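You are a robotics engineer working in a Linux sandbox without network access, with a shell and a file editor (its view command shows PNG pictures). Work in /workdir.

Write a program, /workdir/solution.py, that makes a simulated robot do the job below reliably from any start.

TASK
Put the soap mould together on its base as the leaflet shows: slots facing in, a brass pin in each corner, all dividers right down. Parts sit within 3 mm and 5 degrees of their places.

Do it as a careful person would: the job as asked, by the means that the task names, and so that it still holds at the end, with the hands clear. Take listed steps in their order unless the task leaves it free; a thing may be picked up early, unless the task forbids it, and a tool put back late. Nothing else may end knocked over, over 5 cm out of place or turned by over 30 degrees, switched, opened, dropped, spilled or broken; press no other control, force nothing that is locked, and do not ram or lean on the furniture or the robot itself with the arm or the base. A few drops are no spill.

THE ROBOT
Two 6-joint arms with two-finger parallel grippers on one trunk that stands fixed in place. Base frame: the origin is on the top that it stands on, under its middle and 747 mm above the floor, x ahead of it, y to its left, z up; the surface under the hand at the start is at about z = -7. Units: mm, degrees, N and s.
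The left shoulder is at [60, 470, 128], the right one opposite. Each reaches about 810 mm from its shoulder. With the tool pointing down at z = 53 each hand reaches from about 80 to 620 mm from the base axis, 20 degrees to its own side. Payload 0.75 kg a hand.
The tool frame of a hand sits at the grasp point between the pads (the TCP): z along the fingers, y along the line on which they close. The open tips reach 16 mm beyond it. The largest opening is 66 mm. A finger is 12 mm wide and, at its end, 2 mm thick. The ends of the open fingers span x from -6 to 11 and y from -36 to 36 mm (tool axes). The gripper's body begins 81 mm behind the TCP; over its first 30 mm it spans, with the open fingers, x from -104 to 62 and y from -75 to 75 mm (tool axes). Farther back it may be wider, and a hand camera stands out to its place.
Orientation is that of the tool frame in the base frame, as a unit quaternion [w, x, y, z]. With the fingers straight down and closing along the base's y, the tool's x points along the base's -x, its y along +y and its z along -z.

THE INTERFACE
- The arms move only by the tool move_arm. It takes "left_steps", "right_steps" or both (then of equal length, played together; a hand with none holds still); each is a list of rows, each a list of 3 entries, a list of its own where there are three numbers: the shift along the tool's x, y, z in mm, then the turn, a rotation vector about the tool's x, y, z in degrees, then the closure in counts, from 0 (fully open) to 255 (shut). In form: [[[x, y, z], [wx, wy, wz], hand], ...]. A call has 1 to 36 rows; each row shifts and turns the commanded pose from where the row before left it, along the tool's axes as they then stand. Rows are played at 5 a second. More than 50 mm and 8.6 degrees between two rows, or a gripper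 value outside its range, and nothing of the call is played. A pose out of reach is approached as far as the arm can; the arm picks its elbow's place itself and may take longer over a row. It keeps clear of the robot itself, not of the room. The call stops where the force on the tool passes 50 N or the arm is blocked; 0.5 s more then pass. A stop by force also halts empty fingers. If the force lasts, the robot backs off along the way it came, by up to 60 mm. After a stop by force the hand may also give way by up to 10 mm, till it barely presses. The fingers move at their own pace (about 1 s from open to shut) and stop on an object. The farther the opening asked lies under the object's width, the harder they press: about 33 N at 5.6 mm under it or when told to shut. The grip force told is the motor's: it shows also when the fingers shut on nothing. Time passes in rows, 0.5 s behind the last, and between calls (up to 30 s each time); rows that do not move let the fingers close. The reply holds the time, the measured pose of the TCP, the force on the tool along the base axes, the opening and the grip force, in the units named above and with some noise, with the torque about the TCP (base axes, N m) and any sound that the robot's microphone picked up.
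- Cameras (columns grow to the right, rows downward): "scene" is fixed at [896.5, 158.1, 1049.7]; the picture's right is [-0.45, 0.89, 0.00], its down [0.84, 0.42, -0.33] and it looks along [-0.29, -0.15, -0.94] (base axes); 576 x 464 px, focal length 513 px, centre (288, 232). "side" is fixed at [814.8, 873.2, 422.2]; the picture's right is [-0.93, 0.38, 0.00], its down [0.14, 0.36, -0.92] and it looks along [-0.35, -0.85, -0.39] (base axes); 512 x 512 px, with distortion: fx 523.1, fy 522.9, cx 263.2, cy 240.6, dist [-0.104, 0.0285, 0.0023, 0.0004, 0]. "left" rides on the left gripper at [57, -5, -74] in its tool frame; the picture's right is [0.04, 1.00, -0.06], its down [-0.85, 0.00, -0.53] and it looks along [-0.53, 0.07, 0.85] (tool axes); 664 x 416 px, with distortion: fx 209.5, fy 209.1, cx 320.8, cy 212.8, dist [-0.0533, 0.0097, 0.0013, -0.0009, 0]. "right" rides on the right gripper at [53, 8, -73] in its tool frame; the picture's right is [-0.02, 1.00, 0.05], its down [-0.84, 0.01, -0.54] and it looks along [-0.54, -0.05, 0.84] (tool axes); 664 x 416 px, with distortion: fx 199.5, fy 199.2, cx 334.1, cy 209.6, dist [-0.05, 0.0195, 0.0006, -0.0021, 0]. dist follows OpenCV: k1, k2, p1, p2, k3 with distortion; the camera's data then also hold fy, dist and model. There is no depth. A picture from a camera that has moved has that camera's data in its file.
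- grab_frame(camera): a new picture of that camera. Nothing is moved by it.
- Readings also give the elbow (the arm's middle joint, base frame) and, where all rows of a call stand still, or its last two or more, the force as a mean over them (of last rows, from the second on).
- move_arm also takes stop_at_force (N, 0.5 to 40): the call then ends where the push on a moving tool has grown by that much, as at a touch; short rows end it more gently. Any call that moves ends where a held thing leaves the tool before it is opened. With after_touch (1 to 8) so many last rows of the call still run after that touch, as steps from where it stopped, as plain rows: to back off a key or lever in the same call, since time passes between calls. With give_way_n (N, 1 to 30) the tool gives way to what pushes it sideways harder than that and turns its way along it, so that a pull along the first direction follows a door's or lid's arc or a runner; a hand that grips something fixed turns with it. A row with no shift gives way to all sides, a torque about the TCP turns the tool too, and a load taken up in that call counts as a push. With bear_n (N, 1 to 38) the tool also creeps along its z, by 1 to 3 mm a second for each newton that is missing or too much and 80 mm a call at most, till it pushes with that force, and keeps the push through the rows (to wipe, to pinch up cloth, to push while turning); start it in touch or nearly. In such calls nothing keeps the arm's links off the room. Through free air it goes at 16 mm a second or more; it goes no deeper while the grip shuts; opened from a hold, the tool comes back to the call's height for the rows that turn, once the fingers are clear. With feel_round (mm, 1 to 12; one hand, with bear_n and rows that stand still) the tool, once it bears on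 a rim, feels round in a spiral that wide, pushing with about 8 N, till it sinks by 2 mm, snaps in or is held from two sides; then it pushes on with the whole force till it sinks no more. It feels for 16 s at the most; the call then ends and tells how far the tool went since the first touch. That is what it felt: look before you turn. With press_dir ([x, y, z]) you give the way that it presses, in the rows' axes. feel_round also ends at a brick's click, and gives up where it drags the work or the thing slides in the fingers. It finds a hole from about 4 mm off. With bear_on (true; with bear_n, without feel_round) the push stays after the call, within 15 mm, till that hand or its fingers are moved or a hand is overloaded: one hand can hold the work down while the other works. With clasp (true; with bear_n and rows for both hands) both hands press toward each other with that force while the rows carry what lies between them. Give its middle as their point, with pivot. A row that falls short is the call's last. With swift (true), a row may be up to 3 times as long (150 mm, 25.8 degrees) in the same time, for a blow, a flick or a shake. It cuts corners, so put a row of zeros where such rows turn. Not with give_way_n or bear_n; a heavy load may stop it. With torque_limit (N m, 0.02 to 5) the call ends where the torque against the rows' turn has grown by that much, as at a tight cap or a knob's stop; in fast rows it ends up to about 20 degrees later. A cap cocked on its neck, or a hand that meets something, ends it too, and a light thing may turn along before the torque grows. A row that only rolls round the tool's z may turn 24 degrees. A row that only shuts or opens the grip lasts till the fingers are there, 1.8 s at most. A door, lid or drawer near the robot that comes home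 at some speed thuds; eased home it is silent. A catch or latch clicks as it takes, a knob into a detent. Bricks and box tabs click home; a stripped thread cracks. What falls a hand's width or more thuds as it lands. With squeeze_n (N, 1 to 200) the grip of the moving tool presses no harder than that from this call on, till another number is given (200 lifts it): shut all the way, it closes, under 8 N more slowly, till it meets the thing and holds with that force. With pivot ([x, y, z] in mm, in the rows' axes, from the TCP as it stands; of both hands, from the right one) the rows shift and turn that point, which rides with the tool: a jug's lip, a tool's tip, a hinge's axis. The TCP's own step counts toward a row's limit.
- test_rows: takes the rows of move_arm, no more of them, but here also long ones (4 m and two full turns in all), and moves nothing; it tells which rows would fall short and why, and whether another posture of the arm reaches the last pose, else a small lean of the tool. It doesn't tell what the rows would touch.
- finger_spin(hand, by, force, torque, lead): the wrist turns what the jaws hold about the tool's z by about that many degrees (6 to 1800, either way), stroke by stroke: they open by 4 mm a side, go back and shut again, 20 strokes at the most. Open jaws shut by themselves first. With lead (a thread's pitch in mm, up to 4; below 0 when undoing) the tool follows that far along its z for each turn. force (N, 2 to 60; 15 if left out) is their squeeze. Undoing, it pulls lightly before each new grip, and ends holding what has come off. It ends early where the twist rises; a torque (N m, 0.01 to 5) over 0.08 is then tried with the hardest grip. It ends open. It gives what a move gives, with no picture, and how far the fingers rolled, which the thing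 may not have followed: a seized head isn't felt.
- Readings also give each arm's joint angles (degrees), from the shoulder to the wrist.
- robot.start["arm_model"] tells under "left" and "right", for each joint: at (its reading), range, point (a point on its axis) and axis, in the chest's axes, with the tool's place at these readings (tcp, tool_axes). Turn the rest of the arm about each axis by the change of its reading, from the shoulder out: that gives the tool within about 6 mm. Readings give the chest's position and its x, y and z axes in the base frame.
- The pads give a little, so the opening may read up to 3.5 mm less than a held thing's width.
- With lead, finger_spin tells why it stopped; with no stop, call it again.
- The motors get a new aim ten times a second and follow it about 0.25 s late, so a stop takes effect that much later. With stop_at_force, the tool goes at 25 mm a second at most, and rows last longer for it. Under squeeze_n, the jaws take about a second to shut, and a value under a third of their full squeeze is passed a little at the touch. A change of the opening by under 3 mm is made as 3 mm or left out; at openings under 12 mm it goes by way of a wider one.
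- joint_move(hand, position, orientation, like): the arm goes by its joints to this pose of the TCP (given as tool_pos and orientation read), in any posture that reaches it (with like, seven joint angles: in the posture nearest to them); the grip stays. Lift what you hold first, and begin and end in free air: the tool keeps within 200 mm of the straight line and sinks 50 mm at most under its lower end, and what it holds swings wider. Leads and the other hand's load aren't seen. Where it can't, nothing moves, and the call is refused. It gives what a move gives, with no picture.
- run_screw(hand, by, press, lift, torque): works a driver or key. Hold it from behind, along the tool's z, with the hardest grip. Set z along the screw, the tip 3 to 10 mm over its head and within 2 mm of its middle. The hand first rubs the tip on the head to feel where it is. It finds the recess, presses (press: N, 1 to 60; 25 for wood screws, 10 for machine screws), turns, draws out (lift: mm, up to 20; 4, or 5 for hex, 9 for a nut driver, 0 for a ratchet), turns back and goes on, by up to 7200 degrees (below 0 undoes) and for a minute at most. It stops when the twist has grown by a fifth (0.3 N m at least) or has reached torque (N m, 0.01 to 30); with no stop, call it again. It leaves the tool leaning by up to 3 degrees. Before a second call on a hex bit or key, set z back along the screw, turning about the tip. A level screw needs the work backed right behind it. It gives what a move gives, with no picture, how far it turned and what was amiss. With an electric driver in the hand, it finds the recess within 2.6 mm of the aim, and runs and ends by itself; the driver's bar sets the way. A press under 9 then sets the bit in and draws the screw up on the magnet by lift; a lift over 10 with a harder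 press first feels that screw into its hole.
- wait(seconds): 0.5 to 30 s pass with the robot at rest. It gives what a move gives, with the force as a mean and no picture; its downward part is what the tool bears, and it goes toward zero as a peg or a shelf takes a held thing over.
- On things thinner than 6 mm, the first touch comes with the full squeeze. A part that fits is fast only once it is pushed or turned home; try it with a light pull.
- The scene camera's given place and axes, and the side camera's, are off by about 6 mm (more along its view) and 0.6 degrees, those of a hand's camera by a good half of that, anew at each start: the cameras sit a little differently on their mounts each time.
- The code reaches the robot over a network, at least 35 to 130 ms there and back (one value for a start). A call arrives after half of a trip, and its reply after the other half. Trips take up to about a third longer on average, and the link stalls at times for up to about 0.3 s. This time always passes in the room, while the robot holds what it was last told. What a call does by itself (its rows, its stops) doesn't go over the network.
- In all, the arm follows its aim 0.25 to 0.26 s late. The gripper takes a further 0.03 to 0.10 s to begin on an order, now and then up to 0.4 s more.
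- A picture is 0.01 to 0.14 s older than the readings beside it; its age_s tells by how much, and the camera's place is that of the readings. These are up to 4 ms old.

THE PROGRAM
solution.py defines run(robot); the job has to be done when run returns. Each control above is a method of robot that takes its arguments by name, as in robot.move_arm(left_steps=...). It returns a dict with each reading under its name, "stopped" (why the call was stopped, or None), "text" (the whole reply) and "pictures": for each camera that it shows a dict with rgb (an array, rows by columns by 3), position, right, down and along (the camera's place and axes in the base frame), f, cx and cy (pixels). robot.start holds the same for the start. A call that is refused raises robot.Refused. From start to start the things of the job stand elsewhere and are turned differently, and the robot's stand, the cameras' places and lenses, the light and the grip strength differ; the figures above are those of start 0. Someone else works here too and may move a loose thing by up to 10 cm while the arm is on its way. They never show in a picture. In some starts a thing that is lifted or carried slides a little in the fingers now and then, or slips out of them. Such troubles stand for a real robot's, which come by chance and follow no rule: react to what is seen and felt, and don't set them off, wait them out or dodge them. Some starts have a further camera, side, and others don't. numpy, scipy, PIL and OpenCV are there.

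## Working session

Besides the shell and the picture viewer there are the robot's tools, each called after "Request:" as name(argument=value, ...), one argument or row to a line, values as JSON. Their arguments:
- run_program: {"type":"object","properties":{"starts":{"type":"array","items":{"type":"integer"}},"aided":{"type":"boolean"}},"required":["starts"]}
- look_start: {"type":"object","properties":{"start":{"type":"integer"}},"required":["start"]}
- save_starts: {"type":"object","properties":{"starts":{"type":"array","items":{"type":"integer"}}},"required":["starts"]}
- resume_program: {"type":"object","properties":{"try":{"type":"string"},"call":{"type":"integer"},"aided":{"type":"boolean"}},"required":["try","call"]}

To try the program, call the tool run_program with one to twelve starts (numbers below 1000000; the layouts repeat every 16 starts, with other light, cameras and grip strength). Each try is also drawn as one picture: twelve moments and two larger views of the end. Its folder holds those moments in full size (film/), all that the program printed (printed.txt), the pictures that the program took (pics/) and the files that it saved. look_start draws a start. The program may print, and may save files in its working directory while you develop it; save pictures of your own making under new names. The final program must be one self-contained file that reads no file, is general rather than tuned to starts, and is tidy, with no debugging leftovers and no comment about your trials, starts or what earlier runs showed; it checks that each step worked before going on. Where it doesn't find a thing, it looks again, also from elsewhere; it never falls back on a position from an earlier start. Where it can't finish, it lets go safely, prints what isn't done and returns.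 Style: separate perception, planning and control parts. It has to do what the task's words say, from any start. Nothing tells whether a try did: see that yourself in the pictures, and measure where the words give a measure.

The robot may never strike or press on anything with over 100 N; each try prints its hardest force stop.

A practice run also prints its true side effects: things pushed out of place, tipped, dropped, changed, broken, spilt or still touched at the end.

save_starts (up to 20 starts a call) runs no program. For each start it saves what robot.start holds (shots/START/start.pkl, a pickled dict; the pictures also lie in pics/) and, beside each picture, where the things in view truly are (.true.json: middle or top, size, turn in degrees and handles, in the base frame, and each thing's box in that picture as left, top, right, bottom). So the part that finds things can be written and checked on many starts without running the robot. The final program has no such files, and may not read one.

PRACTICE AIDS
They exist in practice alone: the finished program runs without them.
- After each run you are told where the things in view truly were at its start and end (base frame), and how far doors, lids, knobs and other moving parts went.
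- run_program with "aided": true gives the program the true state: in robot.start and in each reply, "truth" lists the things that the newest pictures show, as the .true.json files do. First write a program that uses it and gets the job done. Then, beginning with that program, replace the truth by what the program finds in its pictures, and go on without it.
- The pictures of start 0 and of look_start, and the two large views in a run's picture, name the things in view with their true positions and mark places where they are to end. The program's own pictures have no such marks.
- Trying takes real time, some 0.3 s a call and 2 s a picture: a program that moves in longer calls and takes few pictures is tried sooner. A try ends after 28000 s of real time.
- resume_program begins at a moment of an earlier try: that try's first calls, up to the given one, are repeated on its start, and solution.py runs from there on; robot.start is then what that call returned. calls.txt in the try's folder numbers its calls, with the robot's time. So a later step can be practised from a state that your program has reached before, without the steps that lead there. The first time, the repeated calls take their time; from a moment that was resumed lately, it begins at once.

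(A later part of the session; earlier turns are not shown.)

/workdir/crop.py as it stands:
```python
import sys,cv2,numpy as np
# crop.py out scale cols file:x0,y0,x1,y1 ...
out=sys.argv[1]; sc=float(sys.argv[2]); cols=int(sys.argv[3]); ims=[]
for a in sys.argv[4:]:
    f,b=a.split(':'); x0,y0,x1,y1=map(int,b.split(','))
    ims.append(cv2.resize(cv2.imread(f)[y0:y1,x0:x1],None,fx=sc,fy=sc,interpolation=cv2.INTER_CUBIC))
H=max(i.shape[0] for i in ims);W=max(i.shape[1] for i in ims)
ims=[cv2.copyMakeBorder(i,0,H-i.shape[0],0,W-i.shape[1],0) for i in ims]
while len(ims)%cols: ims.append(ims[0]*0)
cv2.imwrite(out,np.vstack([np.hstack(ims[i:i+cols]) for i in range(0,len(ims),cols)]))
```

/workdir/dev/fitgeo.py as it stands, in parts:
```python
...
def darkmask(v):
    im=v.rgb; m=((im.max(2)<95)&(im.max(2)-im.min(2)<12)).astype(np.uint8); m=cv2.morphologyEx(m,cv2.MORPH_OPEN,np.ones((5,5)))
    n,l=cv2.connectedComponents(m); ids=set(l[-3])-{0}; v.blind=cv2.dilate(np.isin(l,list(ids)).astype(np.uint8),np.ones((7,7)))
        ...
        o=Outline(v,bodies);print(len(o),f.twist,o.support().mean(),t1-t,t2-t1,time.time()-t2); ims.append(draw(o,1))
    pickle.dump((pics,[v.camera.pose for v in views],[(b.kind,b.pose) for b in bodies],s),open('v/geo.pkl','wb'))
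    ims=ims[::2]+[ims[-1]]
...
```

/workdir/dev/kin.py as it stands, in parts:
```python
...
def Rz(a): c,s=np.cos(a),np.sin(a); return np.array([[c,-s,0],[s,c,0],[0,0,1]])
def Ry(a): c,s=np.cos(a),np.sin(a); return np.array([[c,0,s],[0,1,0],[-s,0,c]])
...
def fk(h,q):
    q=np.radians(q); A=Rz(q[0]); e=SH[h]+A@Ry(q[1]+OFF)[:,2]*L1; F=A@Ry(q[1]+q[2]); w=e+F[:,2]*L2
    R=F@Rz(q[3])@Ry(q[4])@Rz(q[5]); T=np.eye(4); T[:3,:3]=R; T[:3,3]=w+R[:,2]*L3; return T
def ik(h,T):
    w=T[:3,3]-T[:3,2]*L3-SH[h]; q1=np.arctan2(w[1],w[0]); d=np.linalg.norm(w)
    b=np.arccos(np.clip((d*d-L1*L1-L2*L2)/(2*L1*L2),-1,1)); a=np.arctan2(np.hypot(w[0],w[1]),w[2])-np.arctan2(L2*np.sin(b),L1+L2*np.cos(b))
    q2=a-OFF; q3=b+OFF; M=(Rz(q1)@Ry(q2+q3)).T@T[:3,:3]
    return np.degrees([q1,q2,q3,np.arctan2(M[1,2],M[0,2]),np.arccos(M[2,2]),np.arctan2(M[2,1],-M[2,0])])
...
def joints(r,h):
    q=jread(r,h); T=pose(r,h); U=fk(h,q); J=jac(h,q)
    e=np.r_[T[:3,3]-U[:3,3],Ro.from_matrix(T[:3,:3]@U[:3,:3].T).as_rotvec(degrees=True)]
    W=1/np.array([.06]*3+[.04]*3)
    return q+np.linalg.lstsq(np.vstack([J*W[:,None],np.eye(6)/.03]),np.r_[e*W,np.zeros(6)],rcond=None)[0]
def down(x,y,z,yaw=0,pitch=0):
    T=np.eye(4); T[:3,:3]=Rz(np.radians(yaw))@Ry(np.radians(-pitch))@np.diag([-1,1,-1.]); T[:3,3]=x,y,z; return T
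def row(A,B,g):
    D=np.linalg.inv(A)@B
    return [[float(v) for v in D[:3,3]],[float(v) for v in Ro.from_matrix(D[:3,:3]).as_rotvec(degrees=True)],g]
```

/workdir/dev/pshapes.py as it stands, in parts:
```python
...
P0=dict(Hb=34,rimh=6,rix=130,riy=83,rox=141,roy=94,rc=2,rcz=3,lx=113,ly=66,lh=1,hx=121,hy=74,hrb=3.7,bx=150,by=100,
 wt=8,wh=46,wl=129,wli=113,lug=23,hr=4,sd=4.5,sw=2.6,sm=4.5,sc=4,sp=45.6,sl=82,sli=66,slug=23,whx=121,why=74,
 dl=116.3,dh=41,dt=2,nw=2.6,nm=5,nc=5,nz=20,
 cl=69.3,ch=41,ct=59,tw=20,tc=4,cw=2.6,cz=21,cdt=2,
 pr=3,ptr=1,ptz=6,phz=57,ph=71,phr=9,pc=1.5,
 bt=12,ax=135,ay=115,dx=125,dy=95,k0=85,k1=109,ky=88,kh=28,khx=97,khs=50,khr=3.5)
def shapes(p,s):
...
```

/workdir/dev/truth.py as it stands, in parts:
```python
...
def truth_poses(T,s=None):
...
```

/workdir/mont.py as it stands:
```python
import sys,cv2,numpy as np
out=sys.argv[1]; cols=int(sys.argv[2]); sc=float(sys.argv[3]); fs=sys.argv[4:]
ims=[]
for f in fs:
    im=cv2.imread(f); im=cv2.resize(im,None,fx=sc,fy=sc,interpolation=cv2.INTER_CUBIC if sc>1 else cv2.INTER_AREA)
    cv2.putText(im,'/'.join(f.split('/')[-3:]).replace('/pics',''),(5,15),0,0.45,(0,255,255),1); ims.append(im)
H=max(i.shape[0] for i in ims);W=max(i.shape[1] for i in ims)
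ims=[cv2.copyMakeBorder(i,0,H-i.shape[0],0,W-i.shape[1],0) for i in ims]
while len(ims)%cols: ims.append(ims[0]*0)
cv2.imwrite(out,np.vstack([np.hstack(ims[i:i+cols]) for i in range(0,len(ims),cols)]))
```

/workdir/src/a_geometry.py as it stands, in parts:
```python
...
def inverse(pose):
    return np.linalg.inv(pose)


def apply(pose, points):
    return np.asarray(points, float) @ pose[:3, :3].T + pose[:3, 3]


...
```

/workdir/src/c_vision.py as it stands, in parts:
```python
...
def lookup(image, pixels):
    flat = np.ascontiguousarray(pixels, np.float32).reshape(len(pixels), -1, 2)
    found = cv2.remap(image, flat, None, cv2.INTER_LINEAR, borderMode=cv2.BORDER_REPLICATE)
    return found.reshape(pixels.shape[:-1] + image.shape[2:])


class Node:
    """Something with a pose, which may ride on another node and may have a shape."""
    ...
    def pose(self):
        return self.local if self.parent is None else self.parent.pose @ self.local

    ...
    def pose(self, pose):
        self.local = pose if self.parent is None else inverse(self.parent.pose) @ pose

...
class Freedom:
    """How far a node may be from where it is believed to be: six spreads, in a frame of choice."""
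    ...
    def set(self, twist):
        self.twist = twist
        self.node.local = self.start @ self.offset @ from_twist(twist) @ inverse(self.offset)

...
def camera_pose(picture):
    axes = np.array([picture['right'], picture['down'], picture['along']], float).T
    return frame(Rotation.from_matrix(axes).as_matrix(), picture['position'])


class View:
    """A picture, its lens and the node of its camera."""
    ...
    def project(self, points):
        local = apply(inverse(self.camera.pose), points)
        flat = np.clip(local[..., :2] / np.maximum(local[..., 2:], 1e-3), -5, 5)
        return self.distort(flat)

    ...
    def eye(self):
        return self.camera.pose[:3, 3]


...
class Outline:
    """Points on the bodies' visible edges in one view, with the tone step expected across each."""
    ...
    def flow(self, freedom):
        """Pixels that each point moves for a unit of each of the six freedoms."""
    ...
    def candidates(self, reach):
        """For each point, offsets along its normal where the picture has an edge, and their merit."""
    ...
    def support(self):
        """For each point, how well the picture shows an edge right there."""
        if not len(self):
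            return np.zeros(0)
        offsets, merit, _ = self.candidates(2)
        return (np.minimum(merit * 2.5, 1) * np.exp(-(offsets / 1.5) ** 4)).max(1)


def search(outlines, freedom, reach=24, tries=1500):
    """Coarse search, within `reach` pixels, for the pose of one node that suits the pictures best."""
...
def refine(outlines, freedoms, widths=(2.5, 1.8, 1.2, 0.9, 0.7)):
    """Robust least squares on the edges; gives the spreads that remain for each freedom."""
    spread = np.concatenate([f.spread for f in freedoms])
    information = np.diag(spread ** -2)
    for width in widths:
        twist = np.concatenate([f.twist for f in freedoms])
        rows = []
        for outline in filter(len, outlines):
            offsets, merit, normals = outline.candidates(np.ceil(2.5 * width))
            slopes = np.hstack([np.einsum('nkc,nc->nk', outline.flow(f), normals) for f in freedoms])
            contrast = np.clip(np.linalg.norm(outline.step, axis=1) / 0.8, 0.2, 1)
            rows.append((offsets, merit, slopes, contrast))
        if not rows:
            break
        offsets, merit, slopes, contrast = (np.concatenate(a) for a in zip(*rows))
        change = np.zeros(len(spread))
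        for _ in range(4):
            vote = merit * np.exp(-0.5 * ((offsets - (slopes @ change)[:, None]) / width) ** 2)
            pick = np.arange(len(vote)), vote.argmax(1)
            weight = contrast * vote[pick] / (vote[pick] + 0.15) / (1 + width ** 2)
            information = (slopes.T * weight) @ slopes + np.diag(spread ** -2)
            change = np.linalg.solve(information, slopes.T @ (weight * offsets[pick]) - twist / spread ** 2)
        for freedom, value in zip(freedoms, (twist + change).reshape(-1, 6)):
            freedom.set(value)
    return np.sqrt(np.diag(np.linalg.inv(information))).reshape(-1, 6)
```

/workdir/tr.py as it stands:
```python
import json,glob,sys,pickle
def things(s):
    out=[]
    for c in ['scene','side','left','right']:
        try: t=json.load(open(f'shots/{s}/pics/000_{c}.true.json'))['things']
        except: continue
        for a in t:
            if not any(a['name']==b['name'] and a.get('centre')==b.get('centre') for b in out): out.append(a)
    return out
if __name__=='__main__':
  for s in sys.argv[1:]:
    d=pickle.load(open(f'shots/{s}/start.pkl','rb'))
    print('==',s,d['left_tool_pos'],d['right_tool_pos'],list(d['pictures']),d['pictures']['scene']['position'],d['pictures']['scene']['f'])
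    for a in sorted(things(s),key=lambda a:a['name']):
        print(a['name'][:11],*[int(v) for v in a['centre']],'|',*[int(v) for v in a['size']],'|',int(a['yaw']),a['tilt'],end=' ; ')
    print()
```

View /workdir/v/a.png

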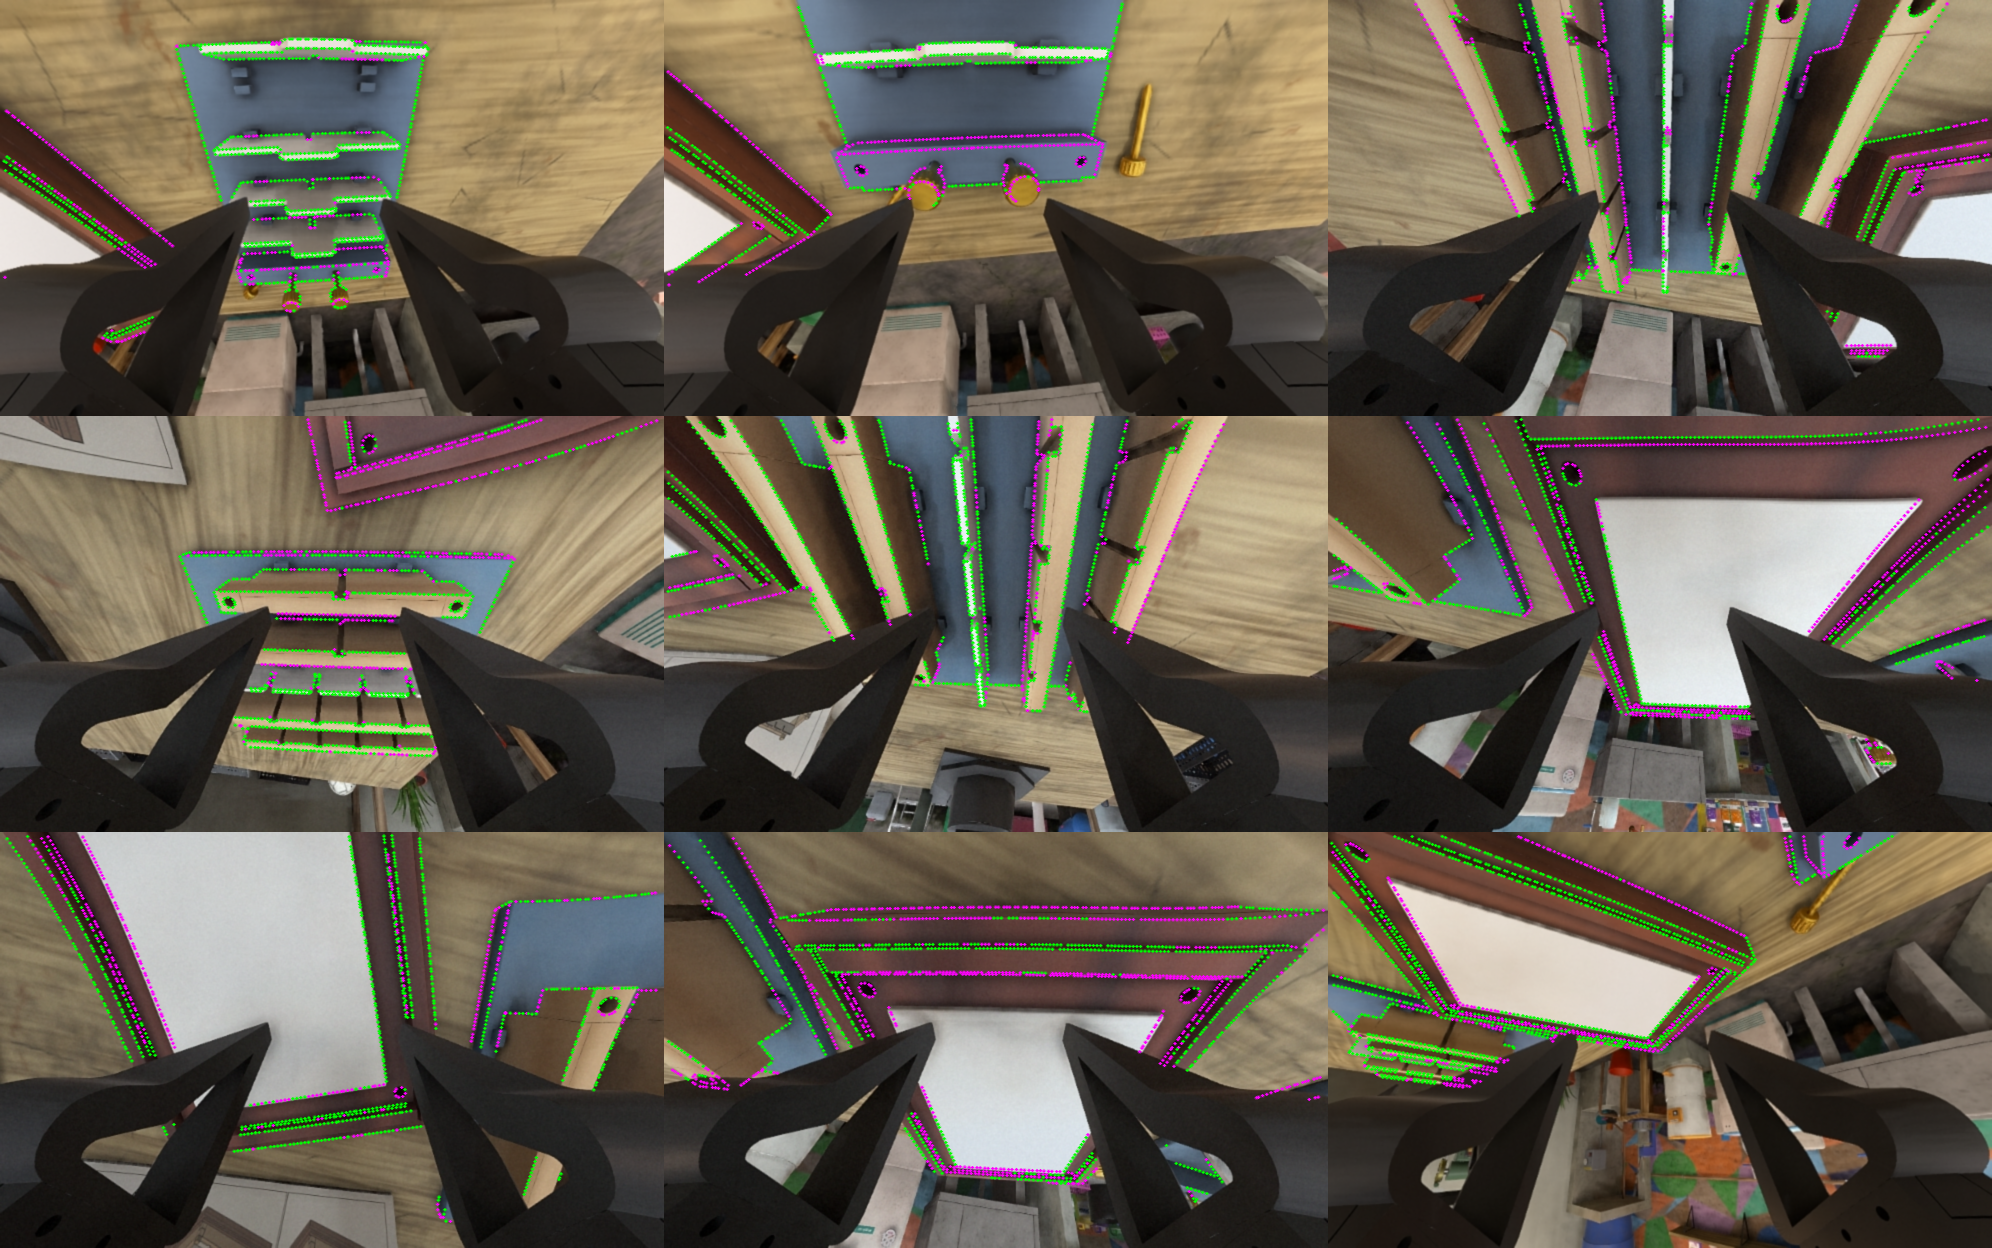

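```bash
cd /workdir && cat > solution.py <<'E'
import sys; sys.path.insert(0,'/workdir/dev')
from kin import *
import pickle,time
def run(robot):
    H=['left','right']; t00=time.time()
    qc={h:joints(robot.start,h) for h in H}; log=[]; g={'left':0,'right':0}; st={}
    def mv(tg,n=None,hold=0,tag='',**k):
        if n is None:
            n=1
            for h in tg:
                r_=row(fk(h,qc[h]),fk(h,tg[h]),0); n=max(n,int(np.linalg.norm(r_[0])/25)+1,int(np.linalg.norm(r_[1])/5)+1,int(np.abs(tg[h]-qc[h]).max()/5)+1)
        a={}
        for h in tg:
            P=[fk(h,qc[h]+(tg[h]-qc[h])*min(1,i/n)) for i in range(n+1+hold)]
            a[h+'_steps']=[row(P[i],P[i+1],g[h]) for i in range(n+hold)]; qc[h]=np.array(tg[h])
        for i in range(0,n+hold,36): r=robot.move_arm(**{k_:v[i:i+36] for k_,v in a.items()},**k)
        log.append(dict(tag=tag,qc=dict(qc),r={k:v for k,v in r.items() if k not in('truth','pictures')},n=n+hold))
    def pic(c):
        p=robot.grab_frame(camera=c); log[-1].setdefault('pics',{})[c]=p['pictures'][c]; log[-1]['truth']=p.get('truth')
    park={'left':ik('left',down(380,520,230,0)),'right':ik('right',down(380,-520,230,0))}
    mv(park,tag='park');pic('scene');pic('side')
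    rng=np.random.default_rng(1)
    for h in H:
        sg=1 if h=='left' else -1; n=0
        while n<22:
            x,y,z=rng.uniform(450,640),sg*rng.uniform(-40,380),rng.uniform(130,190); az=np.arctan2(y-sg*470,x-60)
            T=down(x,y,z,np.degrees(az)+rng.uniform(-160,160)); a=az+rng.uniform(-1.2,1.2)
            T[:3,:3]=Rz(a)@Ry(-np.radians(rng.uniform(0,45)))@Rz(-a)@T[:3,:3]; q=ik(h,T)
            if q[2]<35 or abs(q[5])>168: continue
            if min(fk(h,qc[h]+(q-qc[h])*t)[2,3] for t in np.linspace(0,1,10))<125: continue
            n+=1; g[h]=int(rng.choice([0,100,200,255])); mv({h:q},hold=2,tag='rnd'); pic(h)
            if n%8==0:
                for d in (1,-1):
                    mv({h:q+d*np.array([2,-3,3,3,3,3])},n=3,tag='x'); mv({h:q},n=3,tag='back'); pic(h)
        g[h]=0; mv({h:park[h]},tag='park')
    c=robot.start['pictures']['side']; p=c['position']+c['along']*430
    if p[1]>300 and np.hypot(p[0]-60,p[1]-470)<640:
        p=np.array([560,560,150]); az=np.degrees(np.arctan2(*(c['position']-p)[1::-1]))
        for d,gg in((0,0),(-90,0),(-180,0),(-180,255),(-135,0)):
            g['left']=gg; mv({'left':ik('left',down(*p,az+d))},hold=5,tag='hand'); pic('side')
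    pickle.dump(log,open('log.pkl','wb')); print(t00,time.time())
E
```

```text
(no output)
```

Request:
run_program(
  starts=[0,3,15],
  aided=true,
)

```text
start 0: the program ran to its end; ended at 306 s after 138 calls; force stops 0; side effects: none; picture: runs/008_start0/film.png
truly, at the start (base frame, mm): soap mould base middle [542.0, -18.0, 15.0], turned 31.0 degrees; long mould wall middle [552.0, -437.0, 31.0], turned 19.0 degrees; short mould wall middle [502.0, -291.0, 31.0], turned 19.0 degrees; long mould wall middle [535.0, -388.0, 31.0], turned 19.0 degrees; short mould wall middle [486.0, -242.0, 31.0], turned 19.0 degrees; long divider middle [519.0, -339.0, 28.0], turned 19.0 degrees; cross divider middle [324.0, 297.0, 38.0], turned -87.0 degrees; brass corner pin middle [607.0, 225.0, 7.0], turned -20.0 degrees; cross divider middle [390.0, 293.0, 38.0], turned -86.0 degrees; brass corner pin middle [553.0, 277.0, 44.0], turned 94.0 degrees; cross divider middle [438.0, 296.0, 38.0], turned -86.0 degrees; brass corner pin middle [549.0, 331.0, 44.0], turned 94.0 degrees; cross divider middle [487.0, 300.0, 38.0], turned -86.0 degrees; brass corner pin middle [530.0, 451.0, 0.0], turned 97.0 degrees; soap mould leaflet middle [203.0, -33.0, 126.0], turned 104.0 degrees; divider board middle [449.0, 297.0, 15.0], turned 94.0 degrees
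truly, at the end (base frame, mm): soap mould base middle [542.0, -18.0, 15.0], turned 31.0 degrees; long mould wall middle [552.0, -437.0, 31.0], turned 19.0 degrees; short mould wall middle [502.0, -291.0, 31.0], turned 19.0 degrees; long mould wall middle [535.0, -388.0, 31.0], turned 19.0 degrees; short mould wall middle [486.0, -242.0, 31.0], turned 19.0 degrees; long divider middle [519.0, -339.0, 28.0], turned 19.0 degrees; cross divider middle [324.0, 297.0, 38.0], turned -87.0 degrees; brass corner pin middle [607.0, 225.0, 7.0], turned -20.0 degrees; cross divider middle [390.0, 293.0, 38.0], turned -86.0 degrees; brass corner pin middle [553.0, 277.0, 44.0], turned 94.0 degrees; cross divider middle [438.0, 296.0, 38.0], turned -86.0 degrees; brass corner pin middle [549.0, 331.0, 44.0], turned 94.0 degrees; cross divider middle [487.0, 300.0, 38.0], turned -86.0 degrees; brass corner pin middle [530.0, 451.0, 0.0], turned 97.0 degrees; divider board middle [449.0, 297.0, 15.0], turned 94.0 degrees; mould wall board middle [519.0, -339.0, 7.0], turned 109.0 degrees
1799083377.3857718 1799083633.1347692

start 3: the program ran to its end; ended at 279 s after 128 calls; force stops 0; side effects: none; picture: runs/008_start3/film.png
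truly, at the start (base frame, mm): soap mould base middle [499.0, 31.0, 10.0], turned 158.0 degrees; long mould wall middle [496.0, -335.0, 24.0], turned -5.0 degrees; short mould wall middle [507.0, -200.0, 24.0], turned -5.0 degrees; long mould wall middle [500.0, -290.0, 24.0], turned -5.0 degrees; short mould wall middle [511.0, -154.0, 24.0], turned -5.0 degrees; long divider middle [504.0, -245.0, 22.0], turned -5.0 degrees; cross divider middle [331.0, 296.0, 31.0], turned 120.0 degrees; brass corner pin middle [581.0, 269.0, -3.0], turned 53.0 degrees; cross divider middle [370.0, 313.0, 31.0], turned 100.0 degrees; brass corner pin middle [513.0, 316.0, 36.0], turned 82.0 degrees; cross divider middle [411.0, 320.0, 31.0], turned -80.0 degrees; brass corner pin middle [504.0, 362.0, 36.0], turned 100.0 degrees; cross divider middle [441.0, 319.0, 31.0], turned -78.0 degrees; brass corner pin middle [496.0, 406.0, 36.0], turned 46.0 degrees; divider board middle [421.0, 322.0, 10.0], turned 100.0 degrees
truly, at the end (base frame, mm): soap mould base middle [499.0, 31.0, 10.0], turned 158.0 degrees; long mould wall middle [496.0, -335.0, 24.0], turned -5.0 degrees; short mould wall middle [507.0, -200.0, 24.0], turned -5.0 degrees; long mould wall middle [500.0, -290.0, 24.0], turned -5.0 degrees; short mould wall middle [511.0, -154.0, 24.0], turned -5.0 degrees; long divider middle [504.0, -245.0, 22.0], turned -5.0 degrees; cross divider middle [331.0, 296.0, 31.0], turned 120.0 degrees; brass corner pin middle [581.0, 269.0, -3.0], turned 53.0 degrees; cross divider middle [370.0, 313.0, 31.0], turned 100.0 degrees; brass corner pin middle [513.0, 316.0, 36.0], turned 82.0 degrees; cross divider middle [411.0, 320.0, 31.0], turned -80.0 degrees; brass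 corner pin middle [504.0, 362.0, 36.0], turned 100.0 degrees; cross divider middle [441.0, 319.0, 31.0], turned -78.0 degrees; brass corner pin middle [496.0, 406.0, 36.0], turned 46.0 degrees; divider board middle [421.0, 322.0, 10.0], turned 100.0 degrees; mould wall board middle [504.0, -245.0, 4.0], turned 85.0 degrees
1799083377.56689 1799083610.1292584

start 15: the program ran to its end; ended at 286 s after 128 calls; force stops 0; side effects: none; picture: runs/008_start15/film.png
truly, at the start (base frame, mm): soap mould base middle [492.0, 89.0, 11.0], turned -179.0 degrees; long mould wall middle [510.0, -345.0, 26.0], turned -1.0 degrees; short mould wall middle [514.0, -196.0, 26.0], turned -1.0 degrees; long mould wall middle [511.0, -295.0, 26.0], turned -1.0 degrees; short mould wall middle [515.0, -146.0, 26.0], turned -1.0 degrees; long divider middle [513.0, -245.0, 24.0], turned -1.0 degrees; cross divider middle [314.0, 366.0, 33.0], turned -95.0 degrees; brass corner pin middle [565.0, 325.0, -3.0], turned 177.0 degrees; cross divider middle [360.0, 360.0, 33.0], turned -95.0 degrees; brass corner pin middle [523.0, 355.0, 39.0], turned 92.0 degrees; cross divider middle [414.0, 377.0, 33.0], turned -88.0 degrees; brass corner pin middle [522.0, 406.0, 39.0], turned 92.0 degrees; cross divider middle [458.0, 359.0, 33.0], turned -113.0 degrees; brass corner pin middle [520.0, 458.0, 39.0], turned 92.0 degrees; divider board middle [424.0, 377.0, 11.0], turned 92.0 degrees; soap mould leaflet middle [175.0, 36.0, 123.0], turned 91.0 degrees
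truly, at the end (base frame, mm): soap mould base middle [492.0, 89.0, 11.0], turned -179.0 degrees; long mould wall middle [510.0, -345.0, 26.0], turned -1.0 degrees; short mould wall middle [514.0, -196.0, 26.0], turned -1.0 degrees; long mould wall middle [511.0, -295.0, 26.0], turned -1.0 degrees; short mould wall middle [515.0, -146.0, 26.0], turned -1.0 degrees; long divider middle [513.0, -245.0, 24.0], turned -1.0 degrees; cross divider middle [314.0, 366.0, 33.0], turned -95.0 degrees; brass corner pin middle [565.0, 325.0, -3.0], turned 177.0 degrees; cross divider middle [360.0, 360.0, 33.0], turned -95.0 degrees; brass corner pin middle [523.0, 355.0, 39.0], turned 92.0 degrees; cross divider middle [414.0, 377.0, 33.0], turned -88.0 degrees; brass corner pin middle [522.0, 406.0, 39.0], turned 92.0 degrees; cross divider middle [458.0, 359.0, 33.0], turned -113.0 degrees; brass corner pin middle [520.0, 458.0, 39.0], turned 92.0 degrees; divider board middle [424.0, 377.0, 11.0], turned 92.0 degrees; mould wall board middle [513.0, -245.0, 4.0], turned 89.0 degrees
1799083381.09627 1799083620.30723
```

```bash
cd /workdir
cat > dev/fitgeo2.py <<'E'
from fitgeo import *
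data=[]
for st in (0,3,15):
    L=pickle.load(open(f'runs/008_start{st}/log.pkl','rb')); T=[]
    for e in L:
        for a in e.get('truth') or []:
            if not any(a['name']==b['name'] and np.linalg.norm(np.subtract(a['centre'],b['centre']))<5 for b in T): T.append(a)
    s,B=truth_poses(T); S=shapes(P0,s)
    bodies=[Node(k,T,S[k]) for k,T in B if not(k=='pin' and abs(T[2,2])<.9)]
    V=[]
    pics=[(h,e,e['pics'][h]) for e in L for h in('left','right') if h in e.get('pics',{})]
    if st==0: pics+=[(None,None,p) for p in pickle.load(open('v/geo.pkl','rb'))[0]]
    for h,e,p in pics:
        v=View(p,Node('cam',camera_pose(p))); darkmask(v); o=Outline(v,bodies)
        if len(o)<200: continue
        f=Freedom(v.camera,[8,8,8,3,3,3]); search([o],f,32); o=Outline(v,bodies); refine([o],[f],(4,3,2,2,1.5)); V.append((v,f,h,e,p))
    print(st,np.array([Outline(v[0],bodies).support().mean() for v in V]))
    data.append((st,s,bodies,V,[Freedom(b,[.5,.5,.4,.05 if b.kind!='pin' else 2,.05 if b.kind!='pin' else 2,.5]) for b in bodies]))
P=dict(P0); keys=list(P)
for it,width in enumerate([4,3,3,2,2,1.5,1.2,1,1]):
    Hs=np.eye(len(keys))/9; gs=np.array([P0[k]-P[k] for k in keys])/9; back=[]
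    for st,s,bodies,V,F in data:
        S=shapes(P,s); dS=[shapes({**P,k:P[k]+.01},s) for k in keys]
        D={k:np.stack([(d[k].edges[:,:2]-S[k].edges[:,:2])/.01 for d in dS],2) for k in S}
        for b in bodies: b.shape=S[b.kind]
        allF=F+[v[1] for v in V]; n=6*len(allF); K=len(keys); H=np.zeros((n+K,n+K)); g=np.zeros(n+K)
        sp=np.concatenate([f.spread for f in allF]); tw=np.concatenate([f.twist for f in allF]); H[:n,:n]=np.diag(sp**-2); g[:n]=-tw/sp**2
        for iv,(v,f,*_) in enumerate(V):
            o=Outline(v,bodies,spacing=3); off,mer,nor=o.candidates(np.ceil(2.5*width)); vote=mer*np.exp(-.5*(off/width)**2); pk=np.arange(len(o)),vote.argmax(1); w=vote[pk]/(vote[pk]+.15)
            J=np.hstack([np.einsum('nkc,nc->nk',o.flow(x),nor) for x in F+[f]]); JP=np.zeros((len(o),K))
            for k,b in enumerate(bodies):
                m=o.owner==k
                if not m.any(): continue
                x=apply(inverse(b.pose),o.points[m]); a=b.shape.edges[:,0]; d=b.shape.edges[:,1]-a
                t=np.clip(((x[:,None]-a)*d).sum(2)/(d*d).sum(1),0,1); e=np.linalg.norm(x[:,None]-a-t[...,None]*d,axis=2).argmin(1); t=t[np.arange(len(e)),e][:,None,None]
                dx=(D[b.kind][e,0]*(1-t)+D[b.kind][e,1]*t)@b.pose[:3,:3].T; X=o.points[m][:,None]
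                JP[m]=((v.project(X+.01*dx)-v.project(X))*100*nor[m][:,None]).sum(2)
            J=np.hstack([J,JP]); idx=np.r_[np.arange(6*len(F)),6*(len(F)+iv)+np.arange(6),n+np.arange(K)]
            H[np.ix_(idx,idx)]+=(J.T*w)@J; g[idx]+=J.T@(w*off[pk])
        A=np.linalg.inv(H[:n,:n]); Hs+=H[n:,n:]-H[n:,:n]@A@H[:n,n:]; gs+=g[n:]-H[n:,:n]@A@g[:n]; back.append((allF,tw,A@g[:n],A@H[:n,n:]))
    dp=np.linalg.solve(Hs,gs)
    for k,d in zip(keys,dp): P[k]=max(.1,P[k]+d)
    for allF,tw,a,B in back:
        for f,x in zip(allF,(tw+a-B@dp).reshape(-1,6)): f.set(x)
print({k:round(float(v),1) for k,v in P.items()}); json.dump(P,open('v/P.json','w'))
out={}
for st,s,bodies,V,F in data:
    print(st,np.mean([Outline(v[0],bodies).support().mean() for v in V]),[(f.node.kind[:7],round(f.twist[2],1)) for f in F][:8])
    out[st]=dict(s=s,bodies=[(b.kind,b.pose) for b in bodies],views=[(h,e,p,v.camera.pose) for v,f,h,e,p in V])
pickle.dump(out,open('v/geo2.pkl','wb'))
E
export OMP_NUM_THREADS=1; time python3 dev/fitgeo2.py; F=$(ls runs/008_start0/pics/*side.png | tail -5); python3 mont.py v/a.png 3 1.2 $F
```

```text
0 [0.53 0.68 0.74 0.57 0.73 0.6  0.65 0.71 0.71 0.69 0.76 0.72 0.57 0.67 0.62 0.58 0.66 0.65 0.67 0.67 0.65 0.66 0.62 0.67 0.66 0.48 0.76 0.66 0.7  0.76 0.76 0.77 0.75 0.65 0.65 0.63 0.62 0.74 0.6
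 0.78 0.68 0.7  0.78 0.69 0.73 0.69 0.7  0.68 0.67 0.63 0.68 0.76 0.73 0.58 0.58 0.72 0.62 0.69 0.6  0.76 0.73 0.59 0.51 0.61 0.64 0.49 0.47 0.68]
3 [0.69 0.62 0.52 0.7  0.66 0.71 0.58 0.51 0.53 0.52 0.69 0.74 0.67 0.56 0.76 0.73 0.64 0.64 0.64 0.76 0.7  0.67 0.79 0.67 0.69 0.77 0.64 0.75 0.84 0.69 0.74 0.77 0.7  0.7  0.7  0.77 0.85 0.7  0.71
 0.67 0.63 0.63 0.74 0.71 0.74 0.5  0.73 0.68 0.67 0.71 0.77]
15 [0.69 0.78 0.62 0.74 0.64 0.59 0.52 0.48 0.46 0.54 0.66 0.65 0.64 0.74 0.72 0.56 0.66 0.69 0.66 0.85 0.86 0.71 0.79 0.41 0.48 0.71 0.57 0.73 0.81 0.65 0.66 0.61 0.62 0.62 0.57 0.48 0.79 0.73 0.64
 0.66 0.62 0.66 0.62 0.65 0.6  0.26 0.69 0.63 0.65 0.69 0.67]
{'Hb': 29.4, 'rimh': 7.1, 'rix': 130.1, 'riy': 83.1, 'rox': 140.9, 'roy': 93.8, 'rc': 2.8, 'rcz': 0.1, 'lx': 112.5, 'ly': 65.5, 'lh': 4.9, 'hx': 121.0, 'hy': 73.9, 'hrb': 3.8, 'bx': 149.8, 'by': 99.9, 'wt': 8.0, 'wh': 45.6, 'wl': 128.9, 'wli': 112.7, 'lug': 22.3, 'hr': 3.7, 'sd': 4.0, 'sw': 2.6, 'sm': 4.5, 'sc': 6.8, 'sp': 45.3, 'sl': 81.9, 'sli': 65.5, 'slug': 23.4, 'whx': 121.1, 'why': 74.0, 'dl': 116.5, 'dh': 40.6, 'dt': 2.1, 'nw': 2.6, 'nm': 4.5, 'nc': 4.3, 'nz': 19.5, 'cl': 69.4, 'ch': 40.4, 'ct': 58.3, 'tw': 20.1, 'tc': 4.0, 'cw': 2.9, 'cz': 20.0, 'cdt': 2.1, 'pr': 2.7, 'ptr': 1.0, 'ptz': 6.0, 'phz': 57.4, 'ph': 70.8, 'phr': 9.2, 'pc': 1.6, 'bt': 10.5, 'ax': 134.6, 'ay': 114.9, 'dx': 124.7, 'dy': 94.7, 'k0': 82.0, 'k1': 108.0, 'ky': 89.9, 'kh': 28.7, 'khx': 95.0, 'khs': 49.9, 'khr': 3.7}
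0 0.7894630091276902 [('base', np.float64(-1.6)), ('long wa', np.float64(0.1)), ('short w', np.float64(0.2)), ('long wa', np.float64(0.1)), ('short w', np.float64(0.2)), ('long di', np.float64(0.7)), ('cross d', np.float64(0.6)), ('cross d', np.float64(0.6))]
3 0.7832088903050977 [('base', np.float64(-1.1)), ('long wa', np.float64(0.5)), ('short w', np.float64(0.6)), ('long wa', np.float64(0.6)), ('short w', np.float64(0.6)), ('long di', np.float64(0.4)), ('cross d', np.float64(0.1)), ('cross d', np.float64(0.0))]
15 0.7354473660736945 [('base', np.float64(-1.7)), ('long wa', np.float64(0.5)), ('short w', np.float64(0.5)), ('long wa', np.float64(0.6)), ('short w', np.float64(0.5)), ('long di', np.float64(0.2)), ('cross d', np.float64(0.6)), ('cross d', np.float64(0.4))]
real	2m31.400s
user	2m27.488s
sys	0m4.649s
```

View /workdir/v/a.png

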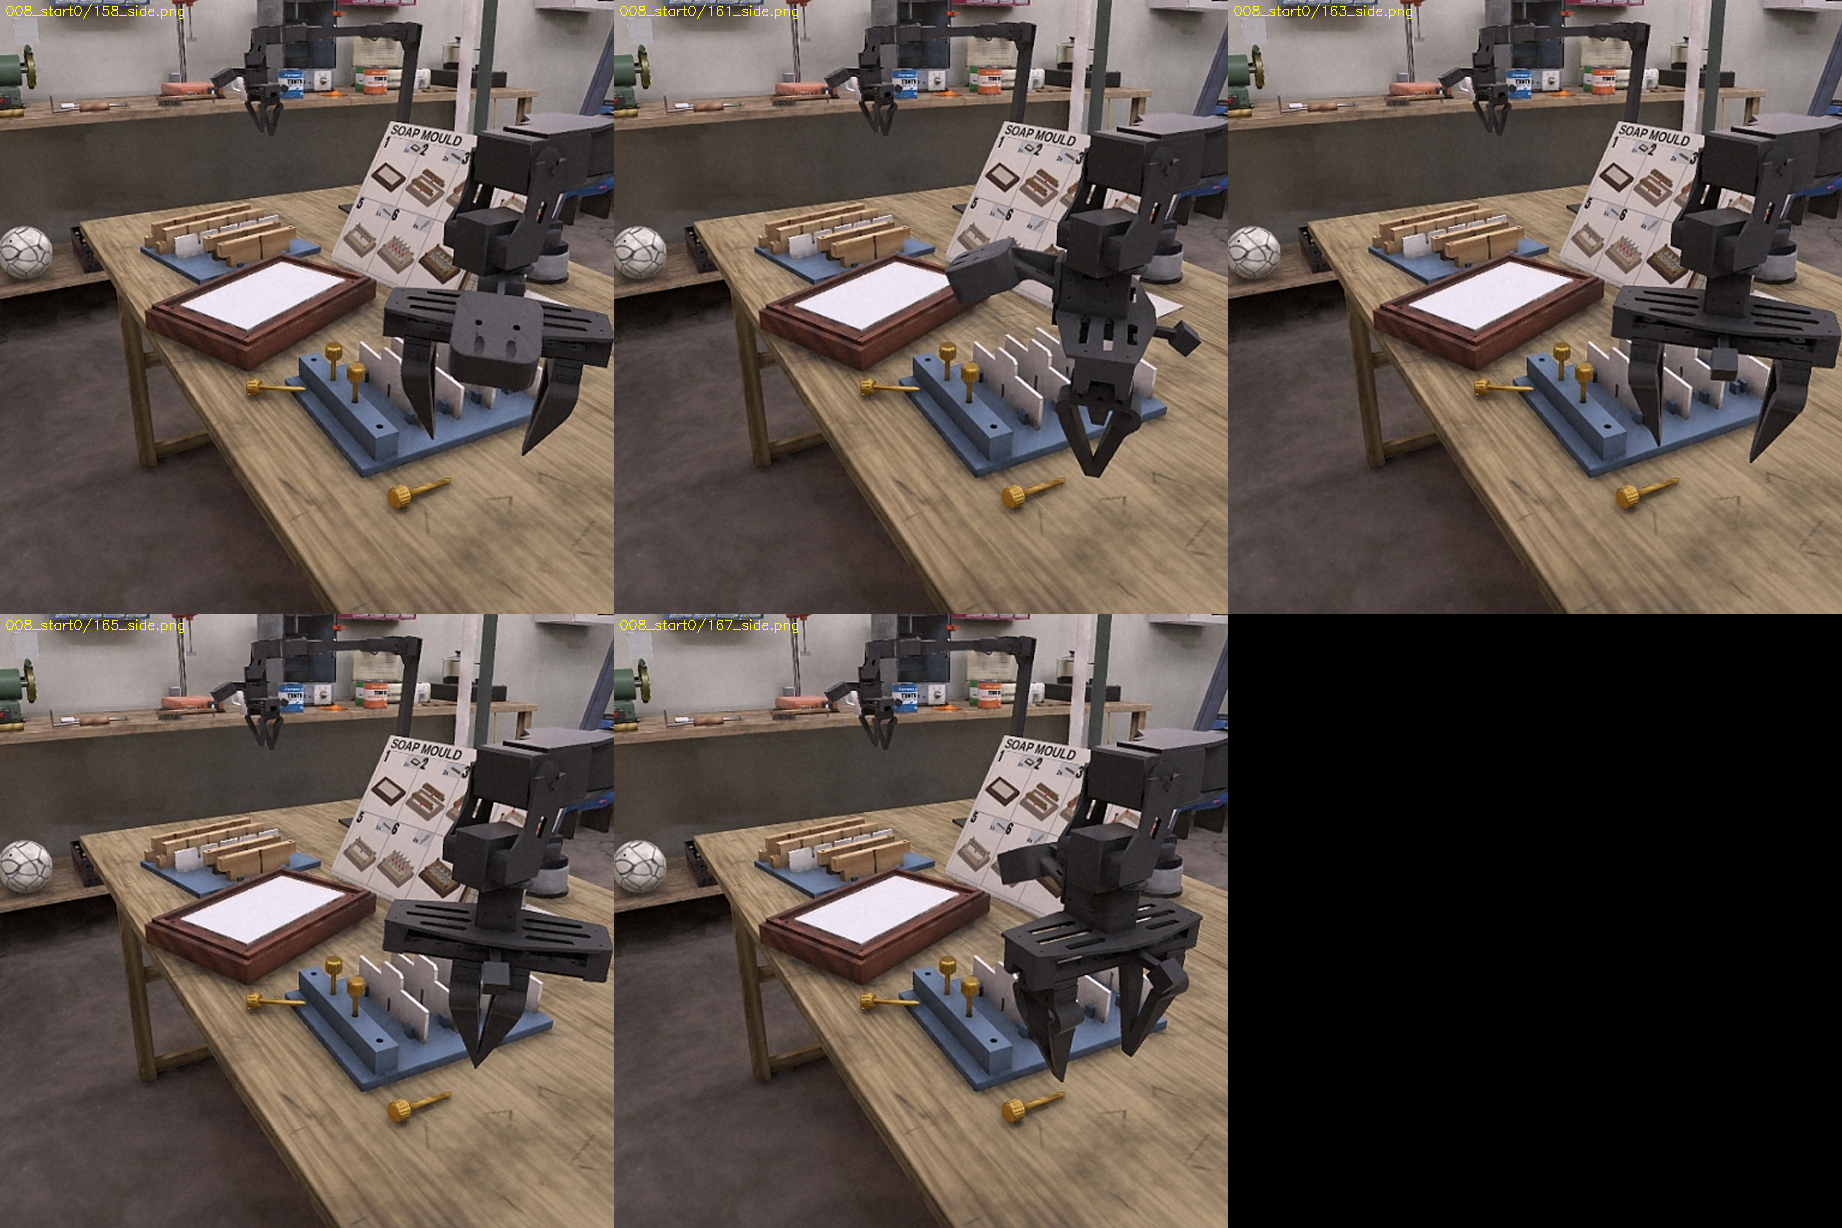

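```bash
cd /workdir && cat > dev/ortho.py <<'E'
from fitgeo import *
from kin import pose
L=pickle.load(open('runs/008_start0/log.pkl','rb')); E=[e for e in L if e['tag']=='hand']; ims=[]
for e,ax,off in((E[1],0,None),(E[3],1,0),(E[2],1,0)):
    p=e['pics']['side']; v=View(p,Node('c',camera_pose(p))); T=pose(e['r'],'left')
    if off is None: off=0
    k=3; w=125 if ax==0 else 85; a,z=np.meshgrid(np.arange(-w*k,85*k)/k,np.arange(-250*k,40*k)/k); X=np.zeros(a.shape+(3,)); X[...,ax]=a; X[...,2]=z
    print(apply(inverse(T),v.eye))
    im=(255*(lookup(p['rgb'].astype(np.float32),v.project(apply(T,X)))/255)**.6)[...,::-1].astype(np.uint8).copy()
    for t in range(-120,85,20):
        cv2.line(im,((t+w)*k,0),((t+w)*k,900),(0,255,255) if t else (0,0,255)); cv2.putText(im,str(t),((t+w)*k,12),0,.4,(255,0,0))
    for t in range(-240,40,20):
        cv2.line(im,(0,(t+250)*k),(900,(t+250)*k),(0,255,255) if t else (0,0,255)); cv2.putText(im,str(t),(0,(t+250)*k),0,.4,(255,0,0))
    ims.append(im)
cv2.imwrite('v/a.png',np.hstack(ims))
E
python3 dev/ortho.py; F=($(ls runs/005_start0/pics/*right.png | tail -9)); python3 crop.py v/b.png 4 2 ${F[0]}:120,0,320,130 ${F[1]}:340,130,540,260 ${F[2]}:380,0,580,130 ${F[4]}:400,80,600,210; python3 -c "
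import cv2,numpy as np
im=cv2.imread('v/b.png');cv2.imwrite('v/b.png',(255*(im/255.)**.6).astype(np.uint8))"
```

```text
[  -4.52  402.37 -277.19]
[ 402.04    3.81 -277.29]
[ 401.7     4.09 -277.92]
```

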